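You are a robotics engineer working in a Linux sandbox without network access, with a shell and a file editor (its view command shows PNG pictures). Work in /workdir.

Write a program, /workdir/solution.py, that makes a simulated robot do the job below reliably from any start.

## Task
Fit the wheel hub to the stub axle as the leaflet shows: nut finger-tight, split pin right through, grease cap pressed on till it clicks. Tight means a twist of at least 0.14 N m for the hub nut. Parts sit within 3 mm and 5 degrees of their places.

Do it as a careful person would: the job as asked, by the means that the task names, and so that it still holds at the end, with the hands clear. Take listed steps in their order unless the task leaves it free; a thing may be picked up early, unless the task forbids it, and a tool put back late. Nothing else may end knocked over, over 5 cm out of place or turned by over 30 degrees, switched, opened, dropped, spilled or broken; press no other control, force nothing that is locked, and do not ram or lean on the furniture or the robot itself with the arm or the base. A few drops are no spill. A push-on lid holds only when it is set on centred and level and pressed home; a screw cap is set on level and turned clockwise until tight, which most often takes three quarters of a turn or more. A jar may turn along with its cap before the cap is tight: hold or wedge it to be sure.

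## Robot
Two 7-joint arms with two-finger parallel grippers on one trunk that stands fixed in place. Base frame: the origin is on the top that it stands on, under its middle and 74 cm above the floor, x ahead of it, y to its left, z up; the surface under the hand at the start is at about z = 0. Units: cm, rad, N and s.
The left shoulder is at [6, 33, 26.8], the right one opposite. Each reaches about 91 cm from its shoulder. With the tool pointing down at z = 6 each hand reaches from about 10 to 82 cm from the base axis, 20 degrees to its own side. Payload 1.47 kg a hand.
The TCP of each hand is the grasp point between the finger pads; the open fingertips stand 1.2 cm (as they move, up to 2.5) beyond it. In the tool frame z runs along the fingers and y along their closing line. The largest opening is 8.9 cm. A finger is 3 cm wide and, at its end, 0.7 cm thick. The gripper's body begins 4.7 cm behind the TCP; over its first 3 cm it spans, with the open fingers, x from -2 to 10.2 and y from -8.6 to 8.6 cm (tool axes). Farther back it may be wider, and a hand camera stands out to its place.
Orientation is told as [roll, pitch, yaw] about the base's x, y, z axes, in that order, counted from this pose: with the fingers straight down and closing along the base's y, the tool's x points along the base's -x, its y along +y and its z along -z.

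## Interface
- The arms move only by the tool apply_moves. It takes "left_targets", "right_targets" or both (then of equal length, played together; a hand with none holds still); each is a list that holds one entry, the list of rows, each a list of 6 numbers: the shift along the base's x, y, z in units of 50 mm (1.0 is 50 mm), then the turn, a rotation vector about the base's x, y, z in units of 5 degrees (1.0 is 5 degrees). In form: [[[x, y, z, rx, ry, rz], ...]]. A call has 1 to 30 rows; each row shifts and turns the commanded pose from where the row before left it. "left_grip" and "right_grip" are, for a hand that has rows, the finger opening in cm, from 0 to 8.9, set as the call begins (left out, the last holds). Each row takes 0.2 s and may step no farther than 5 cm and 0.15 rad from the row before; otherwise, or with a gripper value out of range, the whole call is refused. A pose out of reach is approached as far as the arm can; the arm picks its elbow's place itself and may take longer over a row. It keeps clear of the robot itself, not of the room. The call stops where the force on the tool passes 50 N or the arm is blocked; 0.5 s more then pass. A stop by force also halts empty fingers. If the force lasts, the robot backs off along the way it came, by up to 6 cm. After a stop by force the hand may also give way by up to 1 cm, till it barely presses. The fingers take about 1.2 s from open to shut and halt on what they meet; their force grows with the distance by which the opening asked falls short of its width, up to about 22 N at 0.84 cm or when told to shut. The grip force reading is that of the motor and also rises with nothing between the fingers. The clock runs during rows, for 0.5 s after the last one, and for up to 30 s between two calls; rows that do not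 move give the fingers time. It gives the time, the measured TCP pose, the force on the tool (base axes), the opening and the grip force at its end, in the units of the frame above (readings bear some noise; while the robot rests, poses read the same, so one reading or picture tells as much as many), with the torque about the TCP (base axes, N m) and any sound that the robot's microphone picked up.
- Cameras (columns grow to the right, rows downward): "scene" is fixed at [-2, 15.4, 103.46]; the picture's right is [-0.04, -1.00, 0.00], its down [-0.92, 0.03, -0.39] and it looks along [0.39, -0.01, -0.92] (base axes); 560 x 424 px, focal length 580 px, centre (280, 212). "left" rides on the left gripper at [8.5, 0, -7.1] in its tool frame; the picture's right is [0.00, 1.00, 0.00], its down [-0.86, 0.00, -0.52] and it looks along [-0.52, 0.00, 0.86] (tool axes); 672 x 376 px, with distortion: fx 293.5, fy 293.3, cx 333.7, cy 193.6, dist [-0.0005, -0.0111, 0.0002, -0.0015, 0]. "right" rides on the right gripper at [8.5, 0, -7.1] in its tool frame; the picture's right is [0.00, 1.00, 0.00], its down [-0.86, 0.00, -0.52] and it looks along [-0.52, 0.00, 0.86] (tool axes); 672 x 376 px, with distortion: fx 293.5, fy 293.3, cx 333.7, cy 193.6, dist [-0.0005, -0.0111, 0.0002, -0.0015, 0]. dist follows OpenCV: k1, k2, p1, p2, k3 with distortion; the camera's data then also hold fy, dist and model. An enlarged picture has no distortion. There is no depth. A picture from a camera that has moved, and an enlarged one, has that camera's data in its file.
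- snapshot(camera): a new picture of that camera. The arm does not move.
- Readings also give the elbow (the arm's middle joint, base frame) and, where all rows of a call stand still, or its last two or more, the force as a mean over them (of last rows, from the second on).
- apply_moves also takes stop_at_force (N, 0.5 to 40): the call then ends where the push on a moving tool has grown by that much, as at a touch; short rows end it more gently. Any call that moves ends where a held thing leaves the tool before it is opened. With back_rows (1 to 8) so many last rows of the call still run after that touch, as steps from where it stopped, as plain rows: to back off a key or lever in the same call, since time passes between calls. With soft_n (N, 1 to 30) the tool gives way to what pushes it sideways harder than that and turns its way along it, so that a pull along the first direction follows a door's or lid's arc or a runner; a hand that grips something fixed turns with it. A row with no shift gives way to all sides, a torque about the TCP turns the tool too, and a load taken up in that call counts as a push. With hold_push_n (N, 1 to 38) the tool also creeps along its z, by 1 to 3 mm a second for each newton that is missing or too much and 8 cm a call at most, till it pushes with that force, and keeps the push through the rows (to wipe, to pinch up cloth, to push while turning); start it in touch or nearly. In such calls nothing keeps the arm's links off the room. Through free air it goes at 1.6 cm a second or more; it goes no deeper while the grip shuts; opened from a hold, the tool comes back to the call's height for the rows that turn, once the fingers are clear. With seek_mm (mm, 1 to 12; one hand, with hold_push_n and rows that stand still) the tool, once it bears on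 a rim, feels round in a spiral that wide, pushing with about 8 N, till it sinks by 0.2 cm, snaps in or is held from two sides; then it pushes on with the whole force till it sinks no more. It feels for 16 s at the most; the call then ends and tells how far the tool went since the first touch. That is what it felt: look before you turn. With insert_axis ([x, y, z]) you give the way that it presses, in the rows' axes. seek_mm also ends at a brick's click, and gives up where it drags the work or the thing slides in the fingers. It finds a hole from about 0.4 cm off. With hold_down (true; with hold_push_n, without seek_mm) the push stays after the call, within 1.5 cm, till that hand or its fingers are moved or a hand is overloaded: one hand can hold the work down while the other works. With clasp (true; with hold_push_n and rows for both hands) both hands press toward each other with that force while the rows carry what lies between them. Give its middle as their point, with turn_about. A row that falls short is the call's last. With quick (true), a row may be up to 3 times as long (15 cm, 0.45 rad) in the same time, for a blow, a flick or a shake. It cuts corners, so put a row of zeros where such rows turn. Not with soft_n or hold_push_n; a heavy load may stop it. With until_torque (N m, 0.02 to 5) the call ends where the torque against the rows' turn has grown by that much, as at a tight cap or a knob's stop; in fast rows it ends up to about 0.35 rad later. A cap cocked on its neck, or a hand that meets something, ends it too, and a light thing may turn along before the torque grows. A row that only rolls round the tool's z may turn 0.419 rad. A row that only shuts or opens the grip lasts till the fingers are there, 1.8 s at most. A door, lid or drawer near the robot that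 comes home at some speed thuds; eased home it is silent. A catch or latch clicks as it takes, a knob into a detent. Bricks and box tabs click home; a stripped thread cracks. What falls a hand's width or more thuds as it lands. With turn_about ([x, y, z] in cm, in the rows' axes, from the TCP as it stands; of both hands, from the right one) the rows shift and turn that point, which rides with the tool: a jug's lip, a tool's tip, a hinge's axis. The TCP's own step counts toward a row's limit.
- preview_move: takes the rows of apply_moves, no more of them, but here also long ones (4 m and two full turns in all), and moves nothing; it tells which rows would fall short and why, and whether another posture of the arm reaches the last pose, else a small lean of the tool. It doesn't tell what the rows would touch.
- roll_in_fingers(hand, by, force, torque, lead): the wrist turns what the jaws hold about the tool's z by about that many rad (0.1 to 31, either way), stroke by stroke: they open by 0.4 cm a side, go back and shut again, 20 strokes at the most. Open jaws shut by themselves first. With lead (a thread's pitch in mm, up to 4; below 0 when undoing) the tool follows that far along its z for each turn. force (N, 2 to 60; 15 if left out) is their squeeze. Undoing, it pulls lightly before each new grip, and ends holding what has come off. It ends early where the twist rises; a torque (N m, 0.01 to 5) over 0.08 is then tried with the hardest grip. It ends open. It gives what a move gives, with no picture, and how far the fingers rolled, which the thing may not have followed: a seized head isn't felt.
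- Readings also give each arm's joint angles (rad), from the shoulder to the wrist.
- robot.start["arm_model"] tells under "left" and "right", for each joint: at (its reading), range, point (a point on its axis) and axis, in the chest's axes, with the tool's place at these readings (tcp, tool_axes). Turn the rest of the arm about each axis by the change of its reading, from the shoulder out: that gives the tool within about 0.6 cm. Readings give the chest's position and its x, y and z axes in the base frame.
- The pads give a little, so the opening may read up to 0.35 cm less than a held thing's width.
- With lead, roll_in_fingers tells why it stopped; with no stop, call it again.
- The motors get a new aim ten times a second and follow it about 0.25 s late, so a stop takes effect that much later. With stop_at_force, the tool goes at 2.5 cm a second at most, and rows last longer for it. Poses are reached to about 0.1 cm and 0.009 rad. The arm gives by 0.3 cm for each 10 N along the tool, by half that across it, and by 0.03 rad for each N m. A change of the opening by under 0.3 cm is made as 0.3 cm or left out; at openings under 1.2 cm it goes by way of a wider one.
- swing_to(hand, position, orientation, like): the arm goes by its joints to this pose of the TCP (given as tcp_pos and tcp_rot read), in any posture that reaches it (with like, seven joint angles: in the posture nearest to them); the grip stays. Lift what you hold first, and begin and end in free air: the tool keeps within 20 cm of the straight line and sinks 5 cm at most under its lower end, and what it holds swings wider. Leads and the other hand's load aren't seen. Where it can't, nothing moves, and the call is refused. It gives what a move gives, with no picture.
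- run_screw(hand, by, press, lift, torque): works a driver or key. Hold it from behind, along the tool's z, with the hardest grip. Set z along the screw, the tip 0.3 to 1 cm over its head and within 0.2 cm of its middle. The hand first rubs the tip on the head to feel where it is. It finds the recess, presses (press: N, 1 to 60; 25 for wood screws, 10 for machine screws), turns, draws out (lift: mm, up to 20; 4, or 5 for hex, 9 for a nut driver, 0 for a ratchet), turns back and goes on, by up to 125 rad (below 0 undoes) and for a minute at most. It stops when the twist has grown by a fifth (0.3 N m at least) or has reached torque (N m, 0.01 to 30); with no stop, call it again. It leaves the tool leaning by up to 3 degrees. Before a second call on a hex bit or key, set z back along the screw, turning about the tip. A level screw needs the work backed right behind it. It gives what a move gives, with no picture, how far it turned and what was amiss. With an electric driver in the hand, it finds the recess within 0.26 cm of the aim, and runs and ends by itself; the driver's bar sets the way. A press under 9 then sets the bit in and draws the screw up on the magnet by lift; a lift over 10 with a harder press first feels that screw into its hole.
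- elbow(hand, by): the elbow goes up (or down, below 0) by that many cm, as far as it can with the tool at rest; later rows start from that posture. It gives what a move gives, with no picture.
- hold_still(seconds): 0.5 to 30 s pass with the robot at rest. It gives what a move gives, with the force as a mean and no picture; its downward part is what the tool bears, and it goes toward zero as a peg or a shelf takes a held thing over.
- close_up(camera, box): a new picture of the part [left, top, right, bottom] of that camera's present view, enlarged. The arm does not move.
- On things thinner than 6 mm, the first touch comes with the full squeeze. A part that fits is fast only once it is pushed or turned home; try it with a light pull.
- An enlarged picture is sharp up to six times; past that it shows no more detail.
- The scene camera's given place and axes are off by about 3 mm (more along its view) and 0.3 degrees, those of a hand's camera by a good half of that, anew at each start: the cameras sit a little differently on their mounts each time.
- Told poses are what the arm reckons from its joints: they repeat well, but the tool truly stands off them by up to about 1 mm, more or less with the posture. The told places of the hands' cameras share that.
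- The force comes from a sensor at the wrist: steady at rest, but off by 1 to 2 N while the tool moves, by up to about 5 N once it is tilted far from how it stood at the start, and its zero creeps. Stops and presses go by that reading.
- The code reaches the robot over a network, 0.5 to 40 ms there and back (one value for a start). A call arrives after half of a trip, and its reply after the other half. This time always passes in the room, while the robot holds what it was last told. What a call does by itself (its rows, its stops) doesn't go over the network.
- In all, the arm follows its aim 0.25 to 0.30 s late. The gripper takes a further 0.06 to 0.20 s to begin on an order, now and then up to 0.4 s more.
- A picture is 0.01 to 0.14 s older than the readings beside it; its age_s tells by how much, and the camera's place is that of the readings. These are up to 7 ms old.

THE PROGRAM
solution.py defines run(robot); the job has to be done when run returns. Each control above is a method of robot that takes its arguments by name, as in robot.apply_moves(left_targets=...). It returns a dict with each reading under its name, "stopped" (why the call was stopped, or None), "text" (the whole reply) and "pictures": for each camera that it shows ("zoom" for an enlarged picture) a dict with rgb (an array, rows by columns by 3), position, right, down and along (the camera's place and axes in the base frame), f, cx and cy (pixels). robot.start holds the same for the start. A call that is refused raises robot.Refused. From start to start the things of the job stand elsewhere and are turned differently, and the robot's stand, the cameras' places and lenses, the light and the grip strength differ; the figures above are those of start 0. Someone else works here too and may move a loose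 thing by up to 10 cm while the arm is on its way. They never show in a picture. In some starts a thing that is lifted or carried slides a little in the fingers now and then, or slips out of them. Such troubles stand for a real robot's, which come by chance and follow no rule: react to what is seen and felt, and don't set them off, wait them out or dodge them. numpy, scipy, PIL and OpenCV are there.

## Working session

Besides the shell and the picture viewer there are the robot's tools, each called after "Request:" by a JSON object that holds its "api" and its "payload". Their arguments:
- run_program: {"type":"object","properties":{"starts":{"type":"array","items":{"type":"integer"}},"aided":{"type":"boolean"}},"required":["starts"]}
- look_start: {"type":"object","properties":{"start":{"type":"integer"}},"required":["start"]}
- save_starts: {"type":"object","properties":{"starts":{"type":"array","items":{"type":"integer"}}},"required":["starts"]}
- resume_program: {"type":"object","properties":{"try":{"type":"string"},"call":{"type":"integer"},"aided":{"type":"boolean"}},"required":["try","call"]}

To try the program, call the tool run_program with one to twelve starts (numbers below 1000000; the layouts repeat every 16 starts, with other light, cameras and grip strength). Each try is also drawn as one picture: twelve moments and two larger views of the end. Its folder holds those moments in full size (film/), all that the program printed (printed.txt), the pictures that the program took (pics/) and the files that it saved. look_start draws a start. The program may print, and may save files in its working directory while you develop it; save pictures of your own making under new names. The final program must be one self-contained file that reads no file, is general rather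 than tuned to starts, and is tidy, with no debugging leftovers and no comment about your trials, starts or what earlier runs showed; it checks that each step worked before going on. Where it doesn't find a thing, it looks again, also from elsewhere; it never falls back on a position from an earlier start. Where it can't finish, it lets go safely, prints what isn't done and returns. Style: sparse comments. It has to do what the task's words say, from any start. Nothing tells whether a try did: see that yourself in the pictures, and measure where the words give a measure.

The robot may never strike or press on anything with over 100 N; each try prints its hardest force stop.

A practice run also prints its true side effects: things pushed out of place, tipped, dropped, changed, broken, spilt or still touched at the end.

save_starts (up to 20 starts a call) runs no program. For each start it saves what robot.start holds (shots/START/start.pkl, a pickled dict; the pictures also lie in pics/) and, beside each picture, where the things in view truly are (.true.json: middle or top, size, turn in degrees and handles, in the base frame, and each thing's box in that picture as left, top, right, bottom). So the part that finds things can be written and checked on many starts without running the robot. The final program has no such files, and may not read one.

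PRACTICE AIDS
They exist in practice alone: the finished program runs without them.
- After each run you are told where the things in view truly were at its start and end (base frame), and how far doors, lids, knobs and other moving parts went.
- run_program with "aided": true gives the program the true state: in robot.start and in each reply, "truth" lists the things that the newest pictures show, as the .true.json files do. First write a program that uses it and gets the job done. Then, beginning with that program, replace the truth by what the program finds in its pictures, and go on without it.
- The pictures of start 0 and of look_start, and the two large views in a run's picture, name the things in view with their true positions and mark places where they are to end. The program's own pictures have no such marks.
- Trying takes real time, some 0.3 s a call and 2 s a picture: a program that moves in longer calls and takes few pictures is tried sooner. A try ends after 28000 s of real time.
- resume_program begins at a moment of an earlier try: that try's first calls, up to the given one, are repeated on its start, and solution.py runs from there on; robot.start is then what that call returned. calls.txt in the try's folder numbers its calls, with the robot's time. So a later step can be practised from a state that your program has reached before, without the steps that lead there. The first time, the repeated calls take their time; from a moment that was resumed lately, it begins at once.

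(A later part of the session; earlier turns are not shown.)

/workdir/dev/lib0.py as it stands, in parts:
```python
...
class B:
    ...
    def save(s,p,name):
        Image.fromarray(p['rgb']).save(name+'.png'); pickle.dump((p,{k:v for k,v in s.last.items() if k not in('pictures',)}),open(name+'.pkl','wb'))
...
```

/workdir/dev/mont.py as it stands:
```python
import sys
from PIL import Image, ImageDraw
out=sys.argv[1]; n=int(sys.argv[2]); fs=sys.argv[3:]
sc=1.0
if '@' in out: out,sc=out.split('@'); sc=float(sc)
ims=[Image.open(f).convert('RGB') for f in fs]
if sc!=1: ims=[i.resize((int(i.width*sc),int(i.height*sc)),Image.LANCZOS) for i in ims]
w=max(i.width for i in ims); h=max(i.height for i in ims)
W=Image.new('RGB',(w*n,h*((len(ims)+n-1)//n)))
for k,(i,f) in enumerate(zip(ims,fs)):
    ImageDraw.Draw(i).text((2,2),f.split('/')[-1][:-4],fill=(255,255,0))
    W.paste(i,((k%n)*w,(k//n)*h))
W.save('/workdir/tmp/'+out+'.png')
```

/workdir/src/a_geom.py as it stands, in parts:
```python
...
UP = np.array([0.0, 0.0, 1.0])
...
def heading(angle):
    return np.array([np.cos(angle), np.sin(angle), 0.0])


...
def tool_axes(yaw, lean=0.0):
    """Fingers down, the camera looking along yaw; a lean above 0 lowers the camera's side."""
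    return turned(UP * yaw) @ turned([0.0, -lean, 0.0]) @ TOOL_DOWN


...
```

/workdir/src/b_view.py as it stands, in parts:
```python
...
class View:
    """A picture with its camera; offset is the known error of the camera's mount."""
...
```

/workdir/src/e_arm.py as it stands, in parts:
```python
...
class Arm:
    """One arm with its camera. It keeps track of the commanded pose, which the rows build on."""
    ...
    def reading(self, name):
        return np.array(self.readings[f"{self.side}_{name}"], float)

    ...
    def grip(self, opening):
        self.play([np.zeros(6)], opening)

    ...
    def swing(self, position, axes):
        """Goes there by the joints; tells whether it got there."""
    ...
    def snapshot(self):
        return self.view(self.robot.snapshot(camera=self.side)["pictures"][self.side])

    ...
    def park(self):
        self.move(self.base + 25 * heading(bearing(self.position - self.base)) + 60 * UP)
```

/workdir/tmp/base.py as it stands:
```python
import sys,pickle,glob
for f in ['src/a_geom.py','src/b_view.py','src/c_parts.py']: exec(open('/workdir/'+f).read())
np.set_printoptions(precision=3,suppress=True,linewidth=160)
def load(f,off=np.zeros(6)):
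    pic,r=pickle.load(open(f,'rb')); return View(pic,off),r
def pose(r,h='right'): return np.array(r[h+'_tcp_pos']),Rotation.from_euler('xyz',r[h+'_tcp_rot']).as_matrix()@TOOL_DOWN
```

Request:
{"api": "run_program", "payload": {"starts": [12,13,14,15], "aided": true}}

```text
start 12: the program ran to its end; ended at 6 s after 5 calls; force stops 0; side effects: none; picture: runs/021_start12/film.png
truly, at the start (base frame, cm): brown grease seal middle [14.7, -6.4, 0.4], turned -11.0 degrees; large taper bearing middle [42.5, 7.7, 0.8], turned -37.0 degrees; black bearing spacer middle [19.4, -17.9, 1.1], turned -1.0 degrees; wheel hub middle [40.9, -11.0, 2.7], turned -163.0 degrees; small taper bearing middle [6.8, -20.9, 0.7], turned 69.0 degrees; thrust washer middle [42.6, -48.3, 1.5], turned -98.0 degrees; slotted nut lock middle [29.6, -57.7, 0.9], turned -114.0 degrees; split pin middle [41.8, -54.4, 1.5], turned -98.0 degrees; orange centring ring middle [21.1, -28.2, 0.5], turned -53.0 degrees; hub nut middle [31.1, -37.7, 0.5], turned 123.0 degrees; grease cap middle [42.0, -37.8, 1.9], turned 174.0 degrees; ribbed parts rest middle [42.2, -51.5, 0.7], turned -98.0 degrees; leaflet middle [63.1, -29.9, 13.3], turned -81.0 degrees
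truly, at the end (base frame, cm): brown grease seal middle [14.7, -6.4, 0.4], turned -11.0 degrees; large taper bearing middle [42.5, 7.7, 0.8], turned -37.0 degrees; black bearing spacer middle [19.4, -17.9, 1.1], turned -1.0 degrees; wheel hub middle [40.9, -11.0, 2.7], turned -163.0 degrees; small taper bearing middle [6.8, -20.9, 0.7], turned 69.0 degrees; thrust washer middle [42.6, -48.3, 1.5], turned -98.0 degrees; slotted nut lock middle [29.6, -57.7, 0.9], turned -114.0 degrees; split pin middle [41.8, -54.4, 1.5], turned -98.0 degrees; orange centring ring middle [21.1, -28.2, 0.5], turned -53.0 degrees; hub nut middle [31.1, -37.7, 0.5], turned 123.0 degrees; grease cap middle [42.0, -37.8, 1.9], turned 174.0 degrees
left [22.92 14.67 59.94] None [ 0.71  -0.298  0.068  1.157  0.026  2.281 -2.349]
right [ 26.09 -47.88  59.95] None [-0.85  -0.298  0.122  1.152  0.049  2.285  2.442]

start 13: the program ran to its end; ended at 5 s after 5 calls; force stops 0; side effects: none; picture: runs/021_start13/film.png
truly, at the start (base frame, cm): brown grease seal middle [14.7, -14.1, 0.4], turned -85.0 degrees; large taper bearing middle [23.7, -24.7, 0.8], turned 64.0 degrees; black bearing spacer middle [17.2, 12.5, 1.1], turned -51.0 degrees; wheel hub middle [23.0, 2.7, 2.7], turned 59.0 degrees; small taper bearing middle [8.2, 4.2, 0.7], turned 36.0 degrees; thrust washer middle [46.6, -32.1, 1.5], turned -72.0 degrees; slotted nut lock middle [29.4, -19.8, 0.9], turned 3.0 degrees; split pin middle [48.5, -38.0, 1.5], turned -72.0 degrees; orange centring ring middle [62.2, -28.0, 0.5], turned 29.0 degrees; hub nut middle [35.1, -22.6, 0.5], turned -109.0 degrees; grease cap middle [44.9, -12.7, 1.9], turned 86.0 degrees; ribbed parts rest middle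 [47.6, -35.3, 0.7], turned -72.0 degrees; leaflet middle [56.9, 4.1, 13.3], turned -55.0 degrees
truly, at the end (base frame, cm): brown grease seal middle [14.7, -14.1, 0.4], turned -85.0 degrees; large taper bearing middle [23.7, -24.7, 0.8], turned 64.0 degrees; black bearing spacer middle [17.2, 12.5, 1.1], turned -51.0 degrees; wheel hub middle [23.0, 2.7, 2.7], turned 59.0 degrees; small taper bearing middle [8.2, 4.2, 0.7], turned 36.0 degrees; thrust washer middle [46.6, -32.1, 1.5], turned -72.0 degrees; slotted nut lock middle [29.4, -19.8, 0.9], turned 3.0 degrees; split pin middle [48.5, -38.0, 1.5], turned -72.0 degrees; orange centring ring middle [62.2, -28.0, 0.5], turned 29.0 degrees; hub nut middle [35.1, -22.6, 0.5], turned -109.0 degrees; grease cap middle [44.9, -12.7, 1.9], turned 86.0 degrees
left [22.58 14.34 59.95] None [ 0.731 -0.297  0.066  1.154  0.026  2.283 -2.332]
right [ 30.99 -33.48  59.91] None [ 1.326 -0.473 -0.609  1.119 -0.387  2.381 -2.658]

start 14: the program ran to its end; ended at 5 s after 5 calls; force stops 0; side effects: none; picture: runs/021_start14/film.png
truly, at the start (base frame, cm): brown grease seal middle [21.5, 26.3, 0.4], turned -40.0 degrees; large taper bearing middle [67.8, 35.9, 0.8], turned 151.0 degrees; black bearing spacer middle [45.2, 34.3, 1.1], turned -121.0 degrees; wheel hub middle [53.0, 27.4, 2.7], turned 133.0 degrees; small taper bearing middle [25.9, 46.2, 0.7], turned 32.0 degrees; thrust washer middle [20.2, 12.2, 1.5], turned -139.0 degrees; slotted nut lock middle [39.4, 14.4, 0.9], turned -54.0 degrees; orange centring ring middle [19.5, -19.7, 0.5], turned 62.0 degrees; grease cap middle [32.8, 8.3, 1.9], turned -87.0 degrees; leaflet middle [55.0, 3.2, 13.3], turned -133.0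 degrees; ribbed parts rest middle [17.7, 10.0, 0.7], turned -139.0 degrees
truly, at the end (base frame, cm): brown grease seal middle [21.5, 26.3, 0.4], turned -40.0 degrees; large taper bearing middle [67.8, 35.9, 0.8], turned 151.0 degrees; black bearing spacer middle [45.2, 34.3, 1.1], turned -121.0 degrees; wheel hub middle [53.0, 27.4, 2.7], turned 133.0 degrees; small taper bearing middle [25.9, 46.2, 0.7], turned 32.0 degrees; thrust washer middle [20.2, 12.2, 1.5], turned -139.0 degrees; slotted nut lock middle [39.4, 14.4, 0.9], turned -54.0 degrees; split pin middle [15.5, 8.1, 1.5], turned -139.0 degrees; orange centring ring middle [19.5, -19.7, 0.5], turned 62.0 degrees; hub nut middle [10.4, 12.7, 0.5], turned 129.0 degrees; grease cap middle [32.8, 8.3, 1.9], turned -87.0 degrees
left [28.33 44.19 59.93] None [-0.855 -0.307  0.225  1.15   0.091  2.29   2.562]
right [ 22.89 -14.63  60.04] None [ 0.159 -0.33   0.375  1.14   0.157  2.304 -2.522]

start 15: the program ran to its end; ended at 5 s after 5 calls; force stops 0; side effects: none; picture: runs/021_start15/film.png
truly, at the start (base frame, cm): brown grease seal middle [23.4, -19.8, 0.4], turned 163.0 degrees; large taper bearing middle [31.5, -1.8, 0.8], turned 69.0 degrees; black bearing spacer middle [3.4, 13.4, 1.1], turned -46.0 degrees; wheel hub middle [20.8, 4.6, 2.7], turned -60.0 degrees; small taper bearing middle [32.3, -24.9, 0.7], turned -74.0 degrees; thrust washer middle [53.9, -25.0, 1.5], turned -59.0 degrees; slotted nut lock middle [43.5, -31.4, 0.9], turned 25.0 degrees; split pin middle [57.1, -30.3, 1.5], turned -59.0 degrees; orange centring ring middle [68.6, -36.8, 0.5], turned -178.0 degrees; hub nut middle [42.4, -24.8, 0.5], turned 58.0 degrees; grease cap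 middle [46.3, -14.5, 1.9], turned 61.0 degrees; leaflet middle [51.9, 4.3, 13.3], turned -51.0 degrees
truly, at the end (base frame, cm): brown grease seal middle [23.4, -19.8, 0.4], turned 163.0 degrees; large taper bearing middle [31.5, -1.8, 0.8], turned 69.0 degrees; black bearing spacer middle [3.4, 13.4, 1.1], turned -46.0 degrees; wheel hub middle [20.8, 4.6, 2.7], turned -60.0 degrees; small taper bearing middle [32.3, -24.9, 0.7], turned -74.0 degrees; thrust washer middle [53.9, -25.0, 1.5], turned -59.0 degrees; slotted nut lock middle [43.5, -31.4, 0.9], turned 25.0 degrees; split pin middle [57.1, -30.3, 1.5], turned -59.0 degrees; orange centring ring middle [68.6, -36.8, 0.5], turned -178.0 degrees; hub nut middle [42.4, -24.8, 0.5], turned 58.0 degrees; grease cap middle [46.3, -14.5, 1.9], turned 61.0 degrees
left [20.67 12.78 60.01] None [ 0.777 -0.297  0.098  1.15   0.037  2.283 -2.246]
right [ 29.37 -42.    60.01] None [-0.967 -0.321  0.339  1.141  0.141  2.299  2.594]
```

```bash
cd /workdir && cat >> tmp/base.py <<'E'
def views_of(f):
    out=[]
    for d in pickle.load(open(f,'rb')):
        v=View.__new__(View); v.__dict__.update(d); out.append(v)
    return out
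E
cat > tmp/t4.py <<'E'
exec(open('/workdir/tmp/base.py').read())
from PIL import Image
W=Image.new('RGB',(1428,282*5))
for k,s in enumerate([0,3,5,9,13]):
    vs=views_of(glob.glob(f'runs/02[01]_start{s}/park.pkl')[0])
    for j,v in enumerate(vs):
        i=Image.fromarray(v.rgb); W.paste(i.resize((int(i.width*282/i.height),282),Image.LANCZOS),(j*504,k*282))
W.save('tmp/m.png')
E
python3 tmp/t4.py
```

```text
(no output)
```

View /workdir/tmp/m.png

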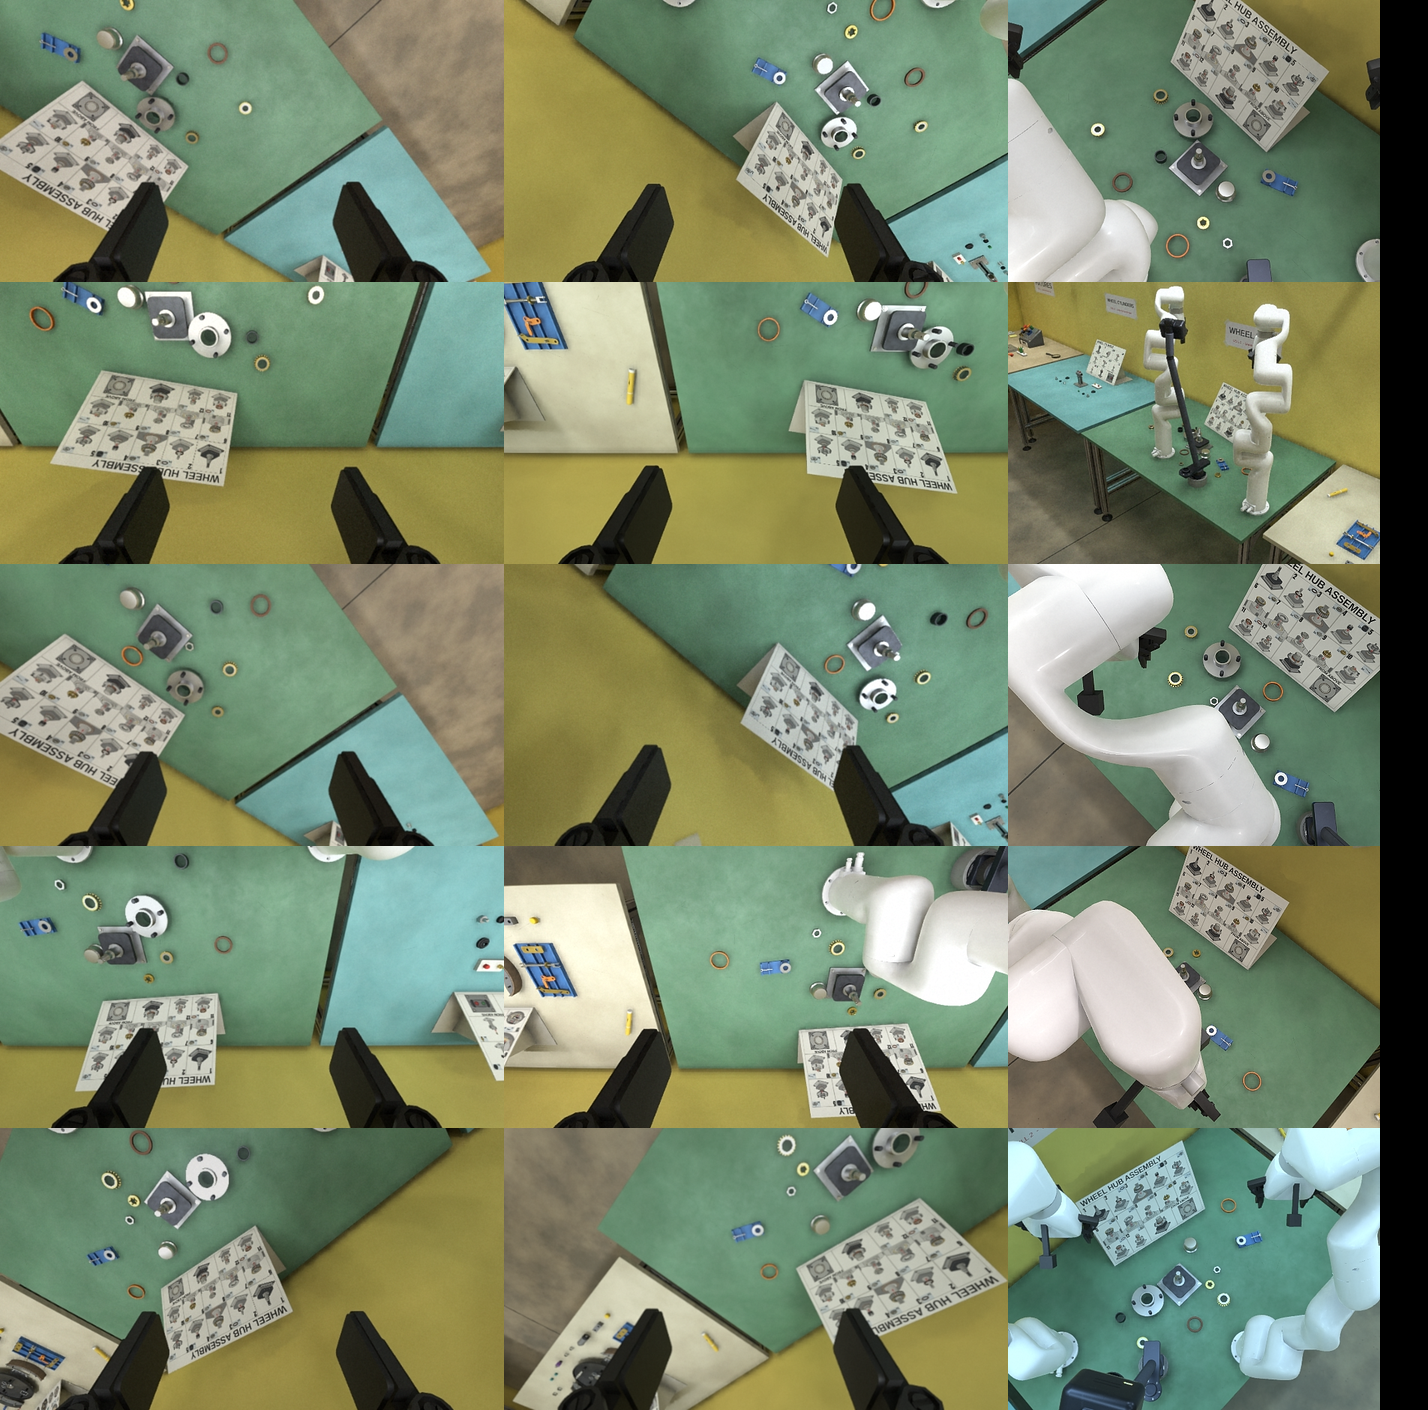

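```bash
cd /workdir && cat > dev/r2.py <<'E'
import pickle
from PIL import Image
def run(robot):
    arms=[Arm(robot,s) for s in ('left','right')]
    for a in arms: a.park()
    a=arms[0]
    for k,(p,y,l) in enumerate([((24,10,25),-2.6,.2),((8,17,27),-1.7,.2)]):
        print(a.swing(np.array(p,float),tool_axes(y,l)),a.reading('joint angles')); v=a.snapshot(); Image.fromarray(v.rgb).save(f'pole{k}.png'); pickle.dump([v.__dict__],open(f'pole{k}.pkl','wb'))
    a.grip(2.5)
    def short(rows):
        r=robot.preview_move(left_targets=[(np.array(rows)/np.repeat([5,np.radians(5)],3)).tolist()]); return r['text']
    for yaw in (66,-24,-114,156):
        R=tool_axes(np.radians(yaw)); print(yaw,a.swing(np.array([20,10,25.]),R),a.reading('joint angles'))
        for b in (0,45,90):
            u=heading(np.radians(b)); S=u*19+UP*25
            t=short([np.r_[S-a.aim,0,0,0],[0,0,-22,0,0,0]]+[np.r_[-u,0,0,0]]*14)
            print('  ',b,t[:330].replace('\n',' '))
E
cat src/a_geom.py src/b_view.py src/c_parts.py src/e_arm.py dev/r2.py > solution.py
```

```text
(no output)
```

Request:
{"api": "run_program", "payload": {"starts": [5]}}

```text
start 5: the program ran to its end; ended at 29 s after 23 calls; force stops 0; side effects: none; picture: runs/022_start5/film.png
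truly, at the start (base frame, cm): brown grease seal middle [26.1, 48.0, 0.4], turned 19.0 degrees; large taper bearing middle [44.4, 38.7, 0.8], turned 136.0 degrees; black bearing spacer middle [26.4, 36.0, 1.1], turned -104.0 degrees; wheel hub middle [49.8, 24.3, 2.7], turned 132.0 degrees; small taper bearing middle [60.0, 33.7, 0.7], turned 122.0 degrees; thrust washer middle [13.9, 8.5, 1.5], turned -114.0 degrees; split pin middle [11.4, 2.8, 1.5], turned -114.0 degrees; orange centring ring middle [40.1, 8.9, 0.5], turned 174.0 degrees; hub nut middle [37.2, 26.9, 0.5], turned -26.0 degrees; grease cap middle [24.3, 13.6, 1.9], turned -123.0 degrees; leaflet middle [54.7, -0.3, 13.3], turned -132.0 degrees
truly, at the end (base frame, cm): brown grease seal middle [26.1, 48.0, 0.4], turned 19.0 degrees; large taper bearing middle [44.4, 38.7, 0.8], turned 136.0 degrees; black bearing spacer middle [26.4, 36.0, 1.1], turned -104.0 degrees; wheel hub middle [49.8, 24.3, 2.7], turned 132.0 degrees; small taper bearing middle [60.0, 33.7, 0.7], turned 122.0 degrees; thrust washer middle [13.9, 8.5, 1.5], turned -114.0 degrees; slotted nut lock middle [12.4, 16.3, 0.9], turned 165.0 degrees; split pin middle [11.4, 2.8, 1.5], turned -114.0 degrees; orange centring ring middle [40.1, 8.9, 0.5], turned 174.0 degrees; hub nut middle [37.2, 26.9, 0.5], turned -26.0 degrees; grease cap middle [24.3, 13.6, 1.9], turned -123.0 degrees; ribbed parts rest middle [12.6, 5.5, 0.7], turned -114.0 degrees; leaflet middle [54.7, -0.3, 13.3], turned -132.0 degrees
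.44   0.031  2.824  0.117  1.573  2.719]
66 True [ 1.016 -0.733  0.007  2.594  0.007  1.281 -0.972]
   0 left hand would fall short: row 13, 14, 15, 16 (row 13: the arm would meet the robot's body; short by 0.8 cm and 0.0 rad; no clear posture reaches the last pose from here)
   45 left hand would fall short: row 11, 12, 13, 14, 15, 16 (row 11: the arm would meet the robot's body; short by 0.5 cm and 0.0 rad; no clear posture reaches the last pose from here)
   90 left hand would fall short: row 2, 3, 4, 12, 13, 14, 15, 16 (row 2: joint 2, 4 at its end (1 is at the shoulder); short by 5.2 cm and 0.0 rad; no clear posture reaches the last pose from here)
-24 True [ 1.031 -0.731 -0.007  2.594 -0.003  1.281 -2.532]
   0 left hand would fall short: row 14, 15, 16 (row 14: the arm would meet the robot's body; short by 0.5 cm and 0.0 rad; no clear posture reaches the last pose from here)
   45 left hand would fall short: row 13, 14, 15, 16 (row 13: the arm would meet the robot's body; short by 1.1 cm and 0.0 rad; no clear posture reaches the last pose from here)
   90 left hand would fall short: row 2, 3, 4, 13, 14, 15, 16 (row 2: joint 2, 4 at its end (1 is at the shoulder); short by 5.2 cm and 0.0 rad; no clear posture reaches the last pose from here)
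-114 True [ 0.967 -0.735  0.049  2.595  0.031  1.281  2.145]
   0 left hand would fall short: row 13, 14, 15, 16 (row 13: the arm would meet the robot's body; short by 0.8 cm and 0.0 rad; no clear posture reaches the last pose from here)
   45 left hand would fall short: row 14, 15, 16 (row 14: the arm would meet the robot's body; short by 0.5 cm and 0.0 rad; no clear posture reaches the last pose from here)
   90 left hand would fall short: row 2, 3, 4, 5, 6, 7, 8, 9, 10, 11, 12, 13, 14, 15, 16 (row 2: the arm would meet the robot's body; short by 20.9 cm and 0.0 rad; no clear posture reaches the last pose from here)
156 True [ 0.993 -0.733  0.024  2.595  0.017  1.281  0.586]
   0 left hand would fall short: row 14, 15, 16 (row 14: the arm would meet the robot's body; short by 0.5 cm and 0.0 rad; no clear posture reaches the last pose from here)
   45 left hand would fall short: row 13, 14, 15, 16 (row 13: the arm would meet the robot's body; short by 1.1 cm and 0.0 rad; no clear posture reaches the last pose from here)
   90 left hand would fall short: row 2, 3, 4, 13, 14, 15, 16 (row 2: joint 2, 4 at its end (1 is at the shoulder); short by 5.2 cm and 0.0 rad; no clear posture reaches the last pose from here)
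```

```bash
cd /workdir/runs/022_start5 && head -c 2500 printed.txt; python3 ../../dev/mont.py m 2 pole0.png pole1.png
```

```text
True [ 0.771 -0.602 -0.009  2.517  0.194  1.283  1.244]
True [ 1.262 -1.44   0.031  2.824  0.117  1.573  2.719]
66 True [ 1.016 -0.733  0.007  2.594  0.007  1.281 -0.972]
   0 left hand would fall short: row 13, 14, 15, 16 (row 13: the arm would meet the robot's body; short by 0.8 cm and 0.0 rad; no clear posture reaches the last pose from here)
   45 left hand would fall short: row 11, 12, 13, 14, 15, 16 (row 11: the arm would meet the robot's body; short by 0.5 cm and 0.0 rad; no clear posture reaches the last pose from here)
   90 left hand would fall short: row 2, 3, 4, 12, 13, 14, 15, 16 (row 2: joint 2, 4 at its end (1 is at the shoulder); short by 5.2 cm and 0.0 rad; no clear posture reaches the last pose from here)
-24 True [ 1.031 -0.731 -0.007  2.594 -0.003  1.281 -2.532]
   0 left hand would fall short: row 14, 15, 16 (row 14: the arm would meet the robot's body; short by 0.5 cm and 0.0 rad; no clear posture reaches the last pose from here)
   45 left hand would fall short: row 13, 14, 15, 16 (row 13: the arm would meet the robot's body; short by 1.1 cm and 0.0 rad; no clear posture reaches the last pose from here)
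   90 left hand would fall short: row 2, 3, 4, 13, 14, 15, 16 (row 2: joint 2, 4 at its end (1 is at the shoulder); short by 5.2 cm and 0.0 rad; no clear posture reaches the last pose from here)
-114 True [ 0.967 -0.735  0.049  2.595  0.031  1.281  2.145]
   0 left hand would fall short: row 13, 14, 15, 16 (row 13: the arm would meet the robot's body; short by 0.8 cm and 0.0 rad; no clear posture reaches the last pose from here)
   45 left hand would fall short: row 14, 15, 16 (row 14: the arm would meet the robot's body; short by 0.5 cm and 0.0 rad; no clear posture reaches the last pose from here)
   90 left hand would fall short: row 2, 3, 4, 5, 6, 7, 8, 9, 10, 11, 12, 13, 14, 15, 16 (row 2: the arm would meet the robot's body; short by 20.9 cm and 0.0 rad; no clear posture reaches the last pose from here)
156 True [ 0.993 -0.733  0.024  2.595  0.017  1.281  0.586]
   0 left hand would fall short: row 14, 15, 16 (row 14: the arm would meet the robot's body; short by 0.5 cm and 0.0 rad; no clear posture reaches the last pose from here)
   45 left hand would fall short: row 13, 14, 15, 16 (row 13: the arm would meet the robot's body; short by 1.1 cm and 0.0 rad; no clear posture reaches the last pose from here)
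   90 left hand would fall short: row 2, 3, 4, 13, 14, 15, 16 (row 2: joint 2, 4 at its end (1 is at the shoulder); short by
```

View /workdir/tmp/m.png

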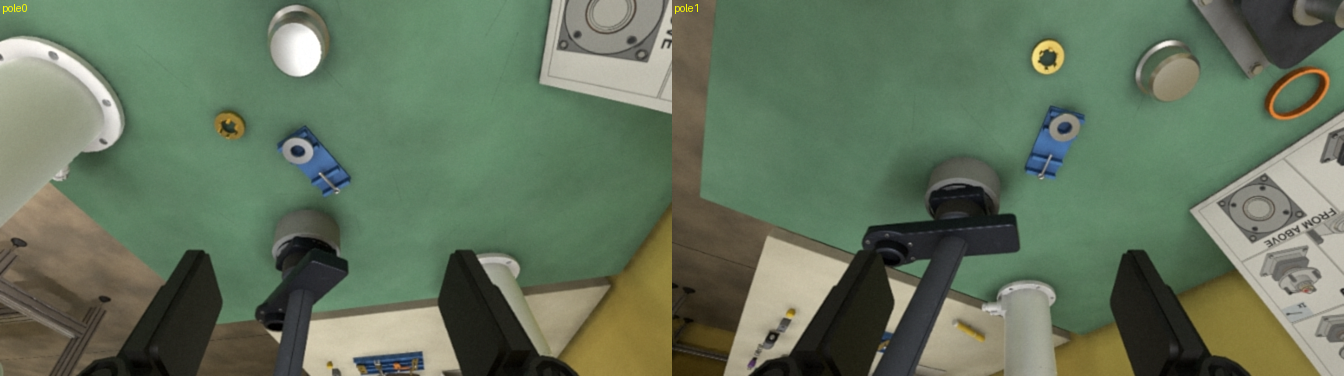

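```bash
cd /workdir && ls -la . src dev tmp | head -120 && cat mk.sh && cat src/a_geom.py src/b_view.py
```

```text
.:
total 60
drwxr-xr-x  9 agent agent  4096 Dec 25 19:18 .
drwxr-xr-x 22 root  root   4096 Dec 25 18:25 ..
drwxr-xr-x  2 agent agent  4096 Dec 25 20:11 dev
-rwxr-xr-x  1 agent agent   124 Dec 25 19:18 mk.sh
drwxr-xr-x  2 agent agent  4096 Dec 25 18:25 pics
drwxr-xr-x 34 agent agent  4096 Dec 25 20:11 runs
drwxr-xr-x 78 agent agent  4096 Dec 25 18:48 shots
-rw-r--r--  1 agent agent 18840 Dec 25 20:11 solution.py
drwxr-xr-x  2 agent agent  4096 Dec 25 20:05 src
drwxr-xr-x  3 agent agent  4096 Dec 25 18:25 start0
drwxr-xr-x  2 agent agent  4096 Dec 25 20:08 tmp

dev:
total 100
drwxr-xr-x 2 agent agent 4096 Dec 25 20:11 .
drwxr-xr-x 9 agent agent 4096 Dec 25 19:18 ..
-rw-r--r-- 1 agent agent 1284 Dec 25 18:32 e1.py
-rw-r--r-- 1 agent agent 1391 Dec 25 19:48 e10.py
-rw-r--r-- 1 agent agent 1386 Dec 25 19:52 e11.py
-rw-r--r-- 1 agent agent  554 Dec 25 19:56 e12.py
-rw-r--r-- 1 agent agent 1023 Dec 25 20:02 e13.py
-rw-r--r-- 1 agent agent 1645 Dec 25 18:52 e2.py
-rw-r--r-- 1 agent agent 2699 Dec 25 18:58 e3.py
-rw-r--r-- 1 agent agent 1721 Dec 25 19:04 e4.py
-rw-r--r-- 1 agent agent  461 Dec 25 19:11 e5.py
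-rw-r--r-- 1 agent agent  440 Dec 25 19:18 e6.py
-rw-r--r-- 1 agent agent 1207 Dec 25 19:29 e7.py
-rw-r--r-- 1 agent agent 1110 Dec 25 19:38 e8.py
-rw-r--r-- 1 agent agent 1499 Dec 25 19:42 e9.py
-rw-r--r-- 1 agent agent 4232 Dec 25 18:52 lib0.py
-rw-r--r-- 1 agent agent 1076 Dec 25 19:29 m2.py
-rw-r--r-- 1 agent agent  576 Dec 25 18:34 mont.py
-rw-r--r-- 1 agent agent  379 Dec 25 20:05 r1.py
-rw-r--r-- 1 agent agent  928 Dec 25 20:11 r2.py
-rw-r--r-- 1 agent agent  399 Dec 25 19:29 s6.py
-rw-r--r-- 1 agent agent 1357 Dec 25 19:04 steps.py
-rw-r--r-- 1 agent agent 4491 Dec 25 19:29 x1.py

src:
total 32
drwxr-xr-x 2 agent agent 4096 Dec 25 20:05 .
drwxr-xr-x 9 agent agent 4096 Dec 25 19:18 ..
-rw-r--r-- 1 agent agent 1494 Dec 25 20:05 a_geom.py
-rw-r--r-- 1 agent agent 7855 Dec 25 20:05 b_view.py
-rw-r--r-- 1 agent agent 2032 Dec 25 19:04 c_parts.py
-rw-r--r-- 1 agent agent 6531 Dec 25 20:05 e_arm.py

tmp:
total 12276
drwxr-xr-x 2 agent agent    4096 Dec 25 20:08 .
drwxr-xr-x 9 agent agent    4096 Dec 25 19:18 ..
-rw-r--r-- 1 agent agent 1062560 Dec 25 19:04 a.png
-rw-r--r-- 1 agent agent 2506703 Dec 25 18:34 b.png
-rw-r--r-- 1 agent agent     537 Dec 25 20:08 base.py
-rw-r--r-- 1 agent agent    1093 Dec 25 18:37 k1.py
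-rw-r--r-- 1 agent agent    1541 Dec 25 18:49 k2.py
-rw-r--r-- 1 agent agent    2173 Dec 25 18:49 k3.py
-rw-r--r-- 1 agent agent     998 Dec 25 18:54 k4.py
-rw-r--r-- 1 agent agent 3136773 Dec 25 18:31 leaf.png
-rw-r--r-- 1 agent agent  635406 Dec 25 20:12 m.png
-rw-r--r-- 1 agent agent    1254 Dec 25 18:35 m1.py
-rw-r--r-- 1 agent agent    2170 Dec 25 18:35 m2.py
-rw-r--r-- 1 agent agent    1396 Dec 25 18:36 m3.py
-rw-r--r-- 1 agent agent    1356 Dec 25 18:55 p1.py
-rw-r--r-- 1 agent agent    1937 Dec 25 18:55 p2.py
-rw-r--r-- 1 agent agent    1668 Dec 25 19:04 p3.py
-rw-r--r-- 1 agent agent 1349229 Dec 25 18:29 sc0.png
-rw-r--r-- 1 agent agent 1281949 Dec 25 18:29 sc1.png
-rw-r--r-- 1 agent agent 1258017 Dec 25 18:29 sc2.png
-rw-r--r-- 1 agent agent 1254414 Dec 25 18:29 sc3.png
-rw-r--r-- 1 agent agent     412 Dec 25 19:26 t1.py
-rw-r--r-- 1 agent agent     706 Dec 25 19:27 t2.py
-rw-r--r-- 1 agent agent     559 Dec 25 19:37 t3.py
-rw-r--r-- 1 agent agent     359 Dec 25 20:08 t4.py
#!/bin/bash
cd /workdir; cat src/a_geom.py src/b_view.py src/c_parts.py dev/x1.py dev/steps.py dev/s6.py "$@" > solution.py
"""Fits a wheel hub to a stub axle. Units: cm, rad, N."""
from dataclasses import dataclass, field

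import cv2
import numpy as np
from scipy import ndimage
from scipy.optimize import least_squares
from scipy.spatial.transform import Rotation

PI = np.pi
UP = np.array([0.0, 0.0, 1.0])
TOOL_DOWN = np.diag([-1.0, 1.0, -1.0])


class Trouble(Exception):
    """A step did not work."""


# ---------------------------------------------------------------- geometry

def wrap(angle, period=2 * PI):
    return (angle + period / 2) % period - period / 2


def heading(angle):
    return np.array([np.cos(angle), np.sin(angle), 0.0])


def bearing(vector):
    return float(np.arctan2(vector[1], vector[0]))


def flat(vector):
    return float(np.hypot(vector[0], vector[1]))


def at_height(point, z):
    return np.array([point[0], point[1], z], float)


def turned(vector):
    return Rotation.from_rotvec(vector).as_matrix()


def turn_between(start, end):
    return Rotation.from_matrix(end @ start.T).as_rotvec()


def tool_axes(yaw, lean=0.0):
    """Fingers down, the camera looking along yaw; a lean above 0 lowers the camera's side."""
    return turned(UP * yaw) @ turned([0.0, -lean, 0.0]) @ TOOL_DOWN


def yaw_and_lean(axes):
    yaw = bearing(axes[:, 1]) - PI / 2
    return yaw, float(np.arctan2(axes[:, 2] @ heading(yaw), -axes[2, 2]))


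def tip_reach(opening):
    """How far the fingertips stand beyond the TCP."""
    return np.sqrt(5.5 ** 2 - (opening / 2 - 0.9) ** 2) - 2.82


# ---------------------------------------------------------------- pictures

def camera_pose(picture):
    axes = np.array([picture["right"], picture["down"], picture["along"]], float).T
    return np.array(picture["position"], float), Rotation.from_matrix(axes).as_matrix()


class View:
    """A picture with its camera; offset is the known error of the camera's mount."""

    def __init__(self, picture, pose=None, offset=np.zeros(6)):
        self.rgb = np.ascontiguousarray(picture["rgb"])
        self.told_place, self.told_axes = pose or camera_pose(picture)
        self.focal = np.array([picture["f"], picture.get("fy", picture["f"])], float)
        self.middle = np.array([picture["cx"], picture["cy"]], float) - 0.5
        self.dist = picture.get("dist", np.zeros(5))
        self.size = np.array(self.rgb.shape[1::-1])
        self.smoothed = {}
        self.correct(offset)

    def correct(self, offset):
        self.place = self.told_place + self.told_axes @ offset[:3]
        self.axes = self.told_axes @ turned(offset[3:])

    def project(self, points):
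        local = (np.asarray(points, float) - self.place) @ self.axes
        depth = np.maximum(local[..., 2], 1e-3)
        x, y = local[..., 0] / depth, local[..., 1] / depth
        if np.any(self.dist):
            k1, k2, p1, p2 = self.dist[:4]
            r2 = np.minimum(x * x + y * y, 3.0)
            gain = 1 + k1 * r2 + k2 * r2 * r2
            x, y = (x * gain + 2 * p1 * x * y + p2 * (r2 + 2 * x * x),
                    y * gain + 2 * p2 * x * y + p1 * (r2 + 2 * y * y))
        return np.stack([x, y], -1) * self.focal + self.middle

    def rays(self, pixels):
        xy = (np.asarray(pixels, float) - self.middle) / self.focal
        return np.concatenate([xy, np.ones_like(xy[..., :1])], -1) @ self.axes.T

    def onto(self, pixels, z):
        rays = self.rays(pixels)
        return self.place + rays * (z - self.place[2]) / rays[..., 2:]

    def holds(self, pixels, margin=1):
        return ((pixels >= margin) & (pixels <= self.size - 1 - margin)).all(-1)

    def scale(self, point):
        """Pixels to a cm at that point."""
        return self.focal[0] / ((np.asarray(point) - self.place) @ self.axes[:, 2])

    def sample(self, pixels, blur=0.8):
        """Colours at the pixels, on a scale that weighs dark and bright edges alike."""
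        blur = round(blur, 1)
        if blur not in self.smoothed:
            self.smoothed[blur] = cv2.GaussianBlur(np.sqrt(self.rgb.astype(np.float32) + 8), (0, 0), blur)
        grid = np.clip(pixels, -1e4, 1e4).reshape(-1, pixels.shape[-2], 2).astype(np.float32)
        values = cv2.remap(self.smoothed[blur], grid, None, cv2.INTER_LINEAR, borderMode=cv2.BORDER_REPLICATE)
        return values.reshape(pixels.shape[:-1] + (3,))


@dataclass
class Outline:
    """Points on a thing's edges in its own frame, each with the edge's direction."""
    points: np.ndarray
    tangents: np.ndarray

    def placed(self, view, origin, axes=np.eye(3)):
        """Where the points show in the picture, and the edges' normals there."""
        points = origin + self.points @ axes.T
        pixels = view.project(points)
        along = view.project(points + 0.01 * self.tangents @ axes.T) - pixels
        along /= np.linalg.norm(along, axis=-1, keepdims=True) + 1e-9
        return pixels, along[..., ::-1] * [1, -1]

    def pick(self, keep):
        return Outline(self.points[keep], self.tangents[keep])

    def __add__(self, other):
        return Outline(np.vstack([self.points, other.points]), np.vstack([self.tangents, other.tangents]))


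def circles(rims, facing=0.0, count=72):
    """rims: (radius, height, side); side 1 or -1 keeps the arc towards or away from the facing."""
    points, tangents = [], []
    for radius, z, side in rims:
        angles = np.linspace(0, 2 * PI, count, endpoint=False)
        angles = angles[side * np.cos(angles) >= 0.25 * abs(side)] + facing
        points.append(np.c_[radius * np.cos(angles), radius * np.sin(angles), np.full(len(angles), z)])
        tangents.append(np.c_[-np.sin(angles), np.cos(angles), np.zeros(len(angles))])
    return Outline(np.vstack(points), np.vstack(tangents))


def segments(ends, step=0.1):
    points, tangents = [], []
    for a, b in np.asarray(ends, float):
        length = np.linalg.norm(b - a)
        share = np.linspace(0, 1, max(2, int(length / step) + 1))[:, None]
        points.append(a + share * (b - a))
        tangents.append(np.tile((b - a) / length, (len(share), 1)))
    return Outline(np.vstack(points), np.vstack(tangents))


def contrast(view, pixels, normals, width):
    """How much like an edge each point looks, from 0 to 1; width is in pixels."""
    step = view.sample(pixels + normals * width, width * 0.6) - view.sample(pixels - normals * width, width * 0.6)
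    strength = np.linalg.norm(step, axis=-1) * view.holds(pixels)
    return strength / (strength + 1.2)


def search(view, outline, origins, width, axes=np.eye(3)):
    """The mean contrast along the outline for each of the origins."""
    origins = np.asarray(origins, float)
    normals = outline.placed(view, origins.mean(0), axes)[1]
    pixels = view.project(origins[:, None] + outline.points @ axes.T)
    return contrast(view, pixels, normals, max(0.8, width * view.scale(origins.mean(0)))).mean(1)


def lattice(centre, span, step, first=(1, 0, 0), second=(0, 1, 0)):
    a, b = np.meshgrid(*(np.arange(-s, s + step / 2, step) for s in np.broadcast_to(span, 2)))
    return centre + np.outer(a, first) + np.outer(b, second)


def edges_near(view, pixels, normals, reach):
    """For each point the edge nearest to it along its normal, and that edge's weight."""
    offsets = np.arange(-np.ceil(2 * reach) - 1.5, np.ceil(2 * reach) + 1.75, 0.5)
    line = pixels[:, None] + normals[:, None] * offsets[:, None]
    beside = normals[:, None, ::-1] * [1.5, -1.5]
    colours = (view.sample(line - beside) + view.sample(line) + view.sample(line + beside)) / 3
    slope = np.linalg.norm(colours[:, 2:] - colours[:, :-2], axis=-1)
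    left, middle, right = slope[:, :-2], slope[:, 1:-1], slope[:, 2:]
    offsets = offsets[2:-2]
    worth = ((middle >= left) & (middle > right)) * middle / (middle + 0.5) * np.exp(-0.5 * (offsets / reach) ** 2)
    best = worth.argmax(1)
    left, middle, right = (v[np.arange(len(best)), best] for v in (left, middle, right))
    shift = offsets[best] + 0.25 * (left - right) / np.minimum(left - 2 * middle + right, -1e-6)
    weight = np.clip((middle - 0.07) / 0.3, 0, 1) * (worth.max(1) > 0) * view.holds(pixels, 3)
    return pixels + normals * np.where(weight > 0, shift, 0)[:, None], weight


def fit(view, outline, pose, spread, reaches=(0.12, 0.06, 0.03, 0.02)):
    """Fits pose(values) -> (origin, axes) to the picture's edges; spread is how far each value may stray from 0.

    Gives the values and the share of the outline that lies on an edge."""
    values = np.zeros(len(spread))
    for reach in reaches:
        scale = view.scale(pose(values)[0])
        reach = max(reach * scale, 1.0)
        pixels, normals = outline.placed(view, *pose(values))
        found, weight = edges_near(view, pixels, normals, reach)

        def misses(v):
            origin, axes = pose(v)
            return ((view.project(origin + outline.points @ axes.T) - found) * normals).sum(1) / (0.5 * reach)

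        for _ in range(4):
            miss = misses(values)
            slopes = np.array([(misses(values + d) - miss) / 1e-4 for d in np.eye(len(values)) * 1e-4]).T
            trust = 0.15 * weight / (1 + miss ** 2)
            normal = slopes.T @ (slopes * trust[:, None]) + np.diag(1 / np.square(spread))
            values = values - np.linalg.solve(normal, slopes.T @ (trust * miss) + values / np.square(spread))
    return values, float(np.mean(weight * (np.abs(misses(values)) < 2)))
```

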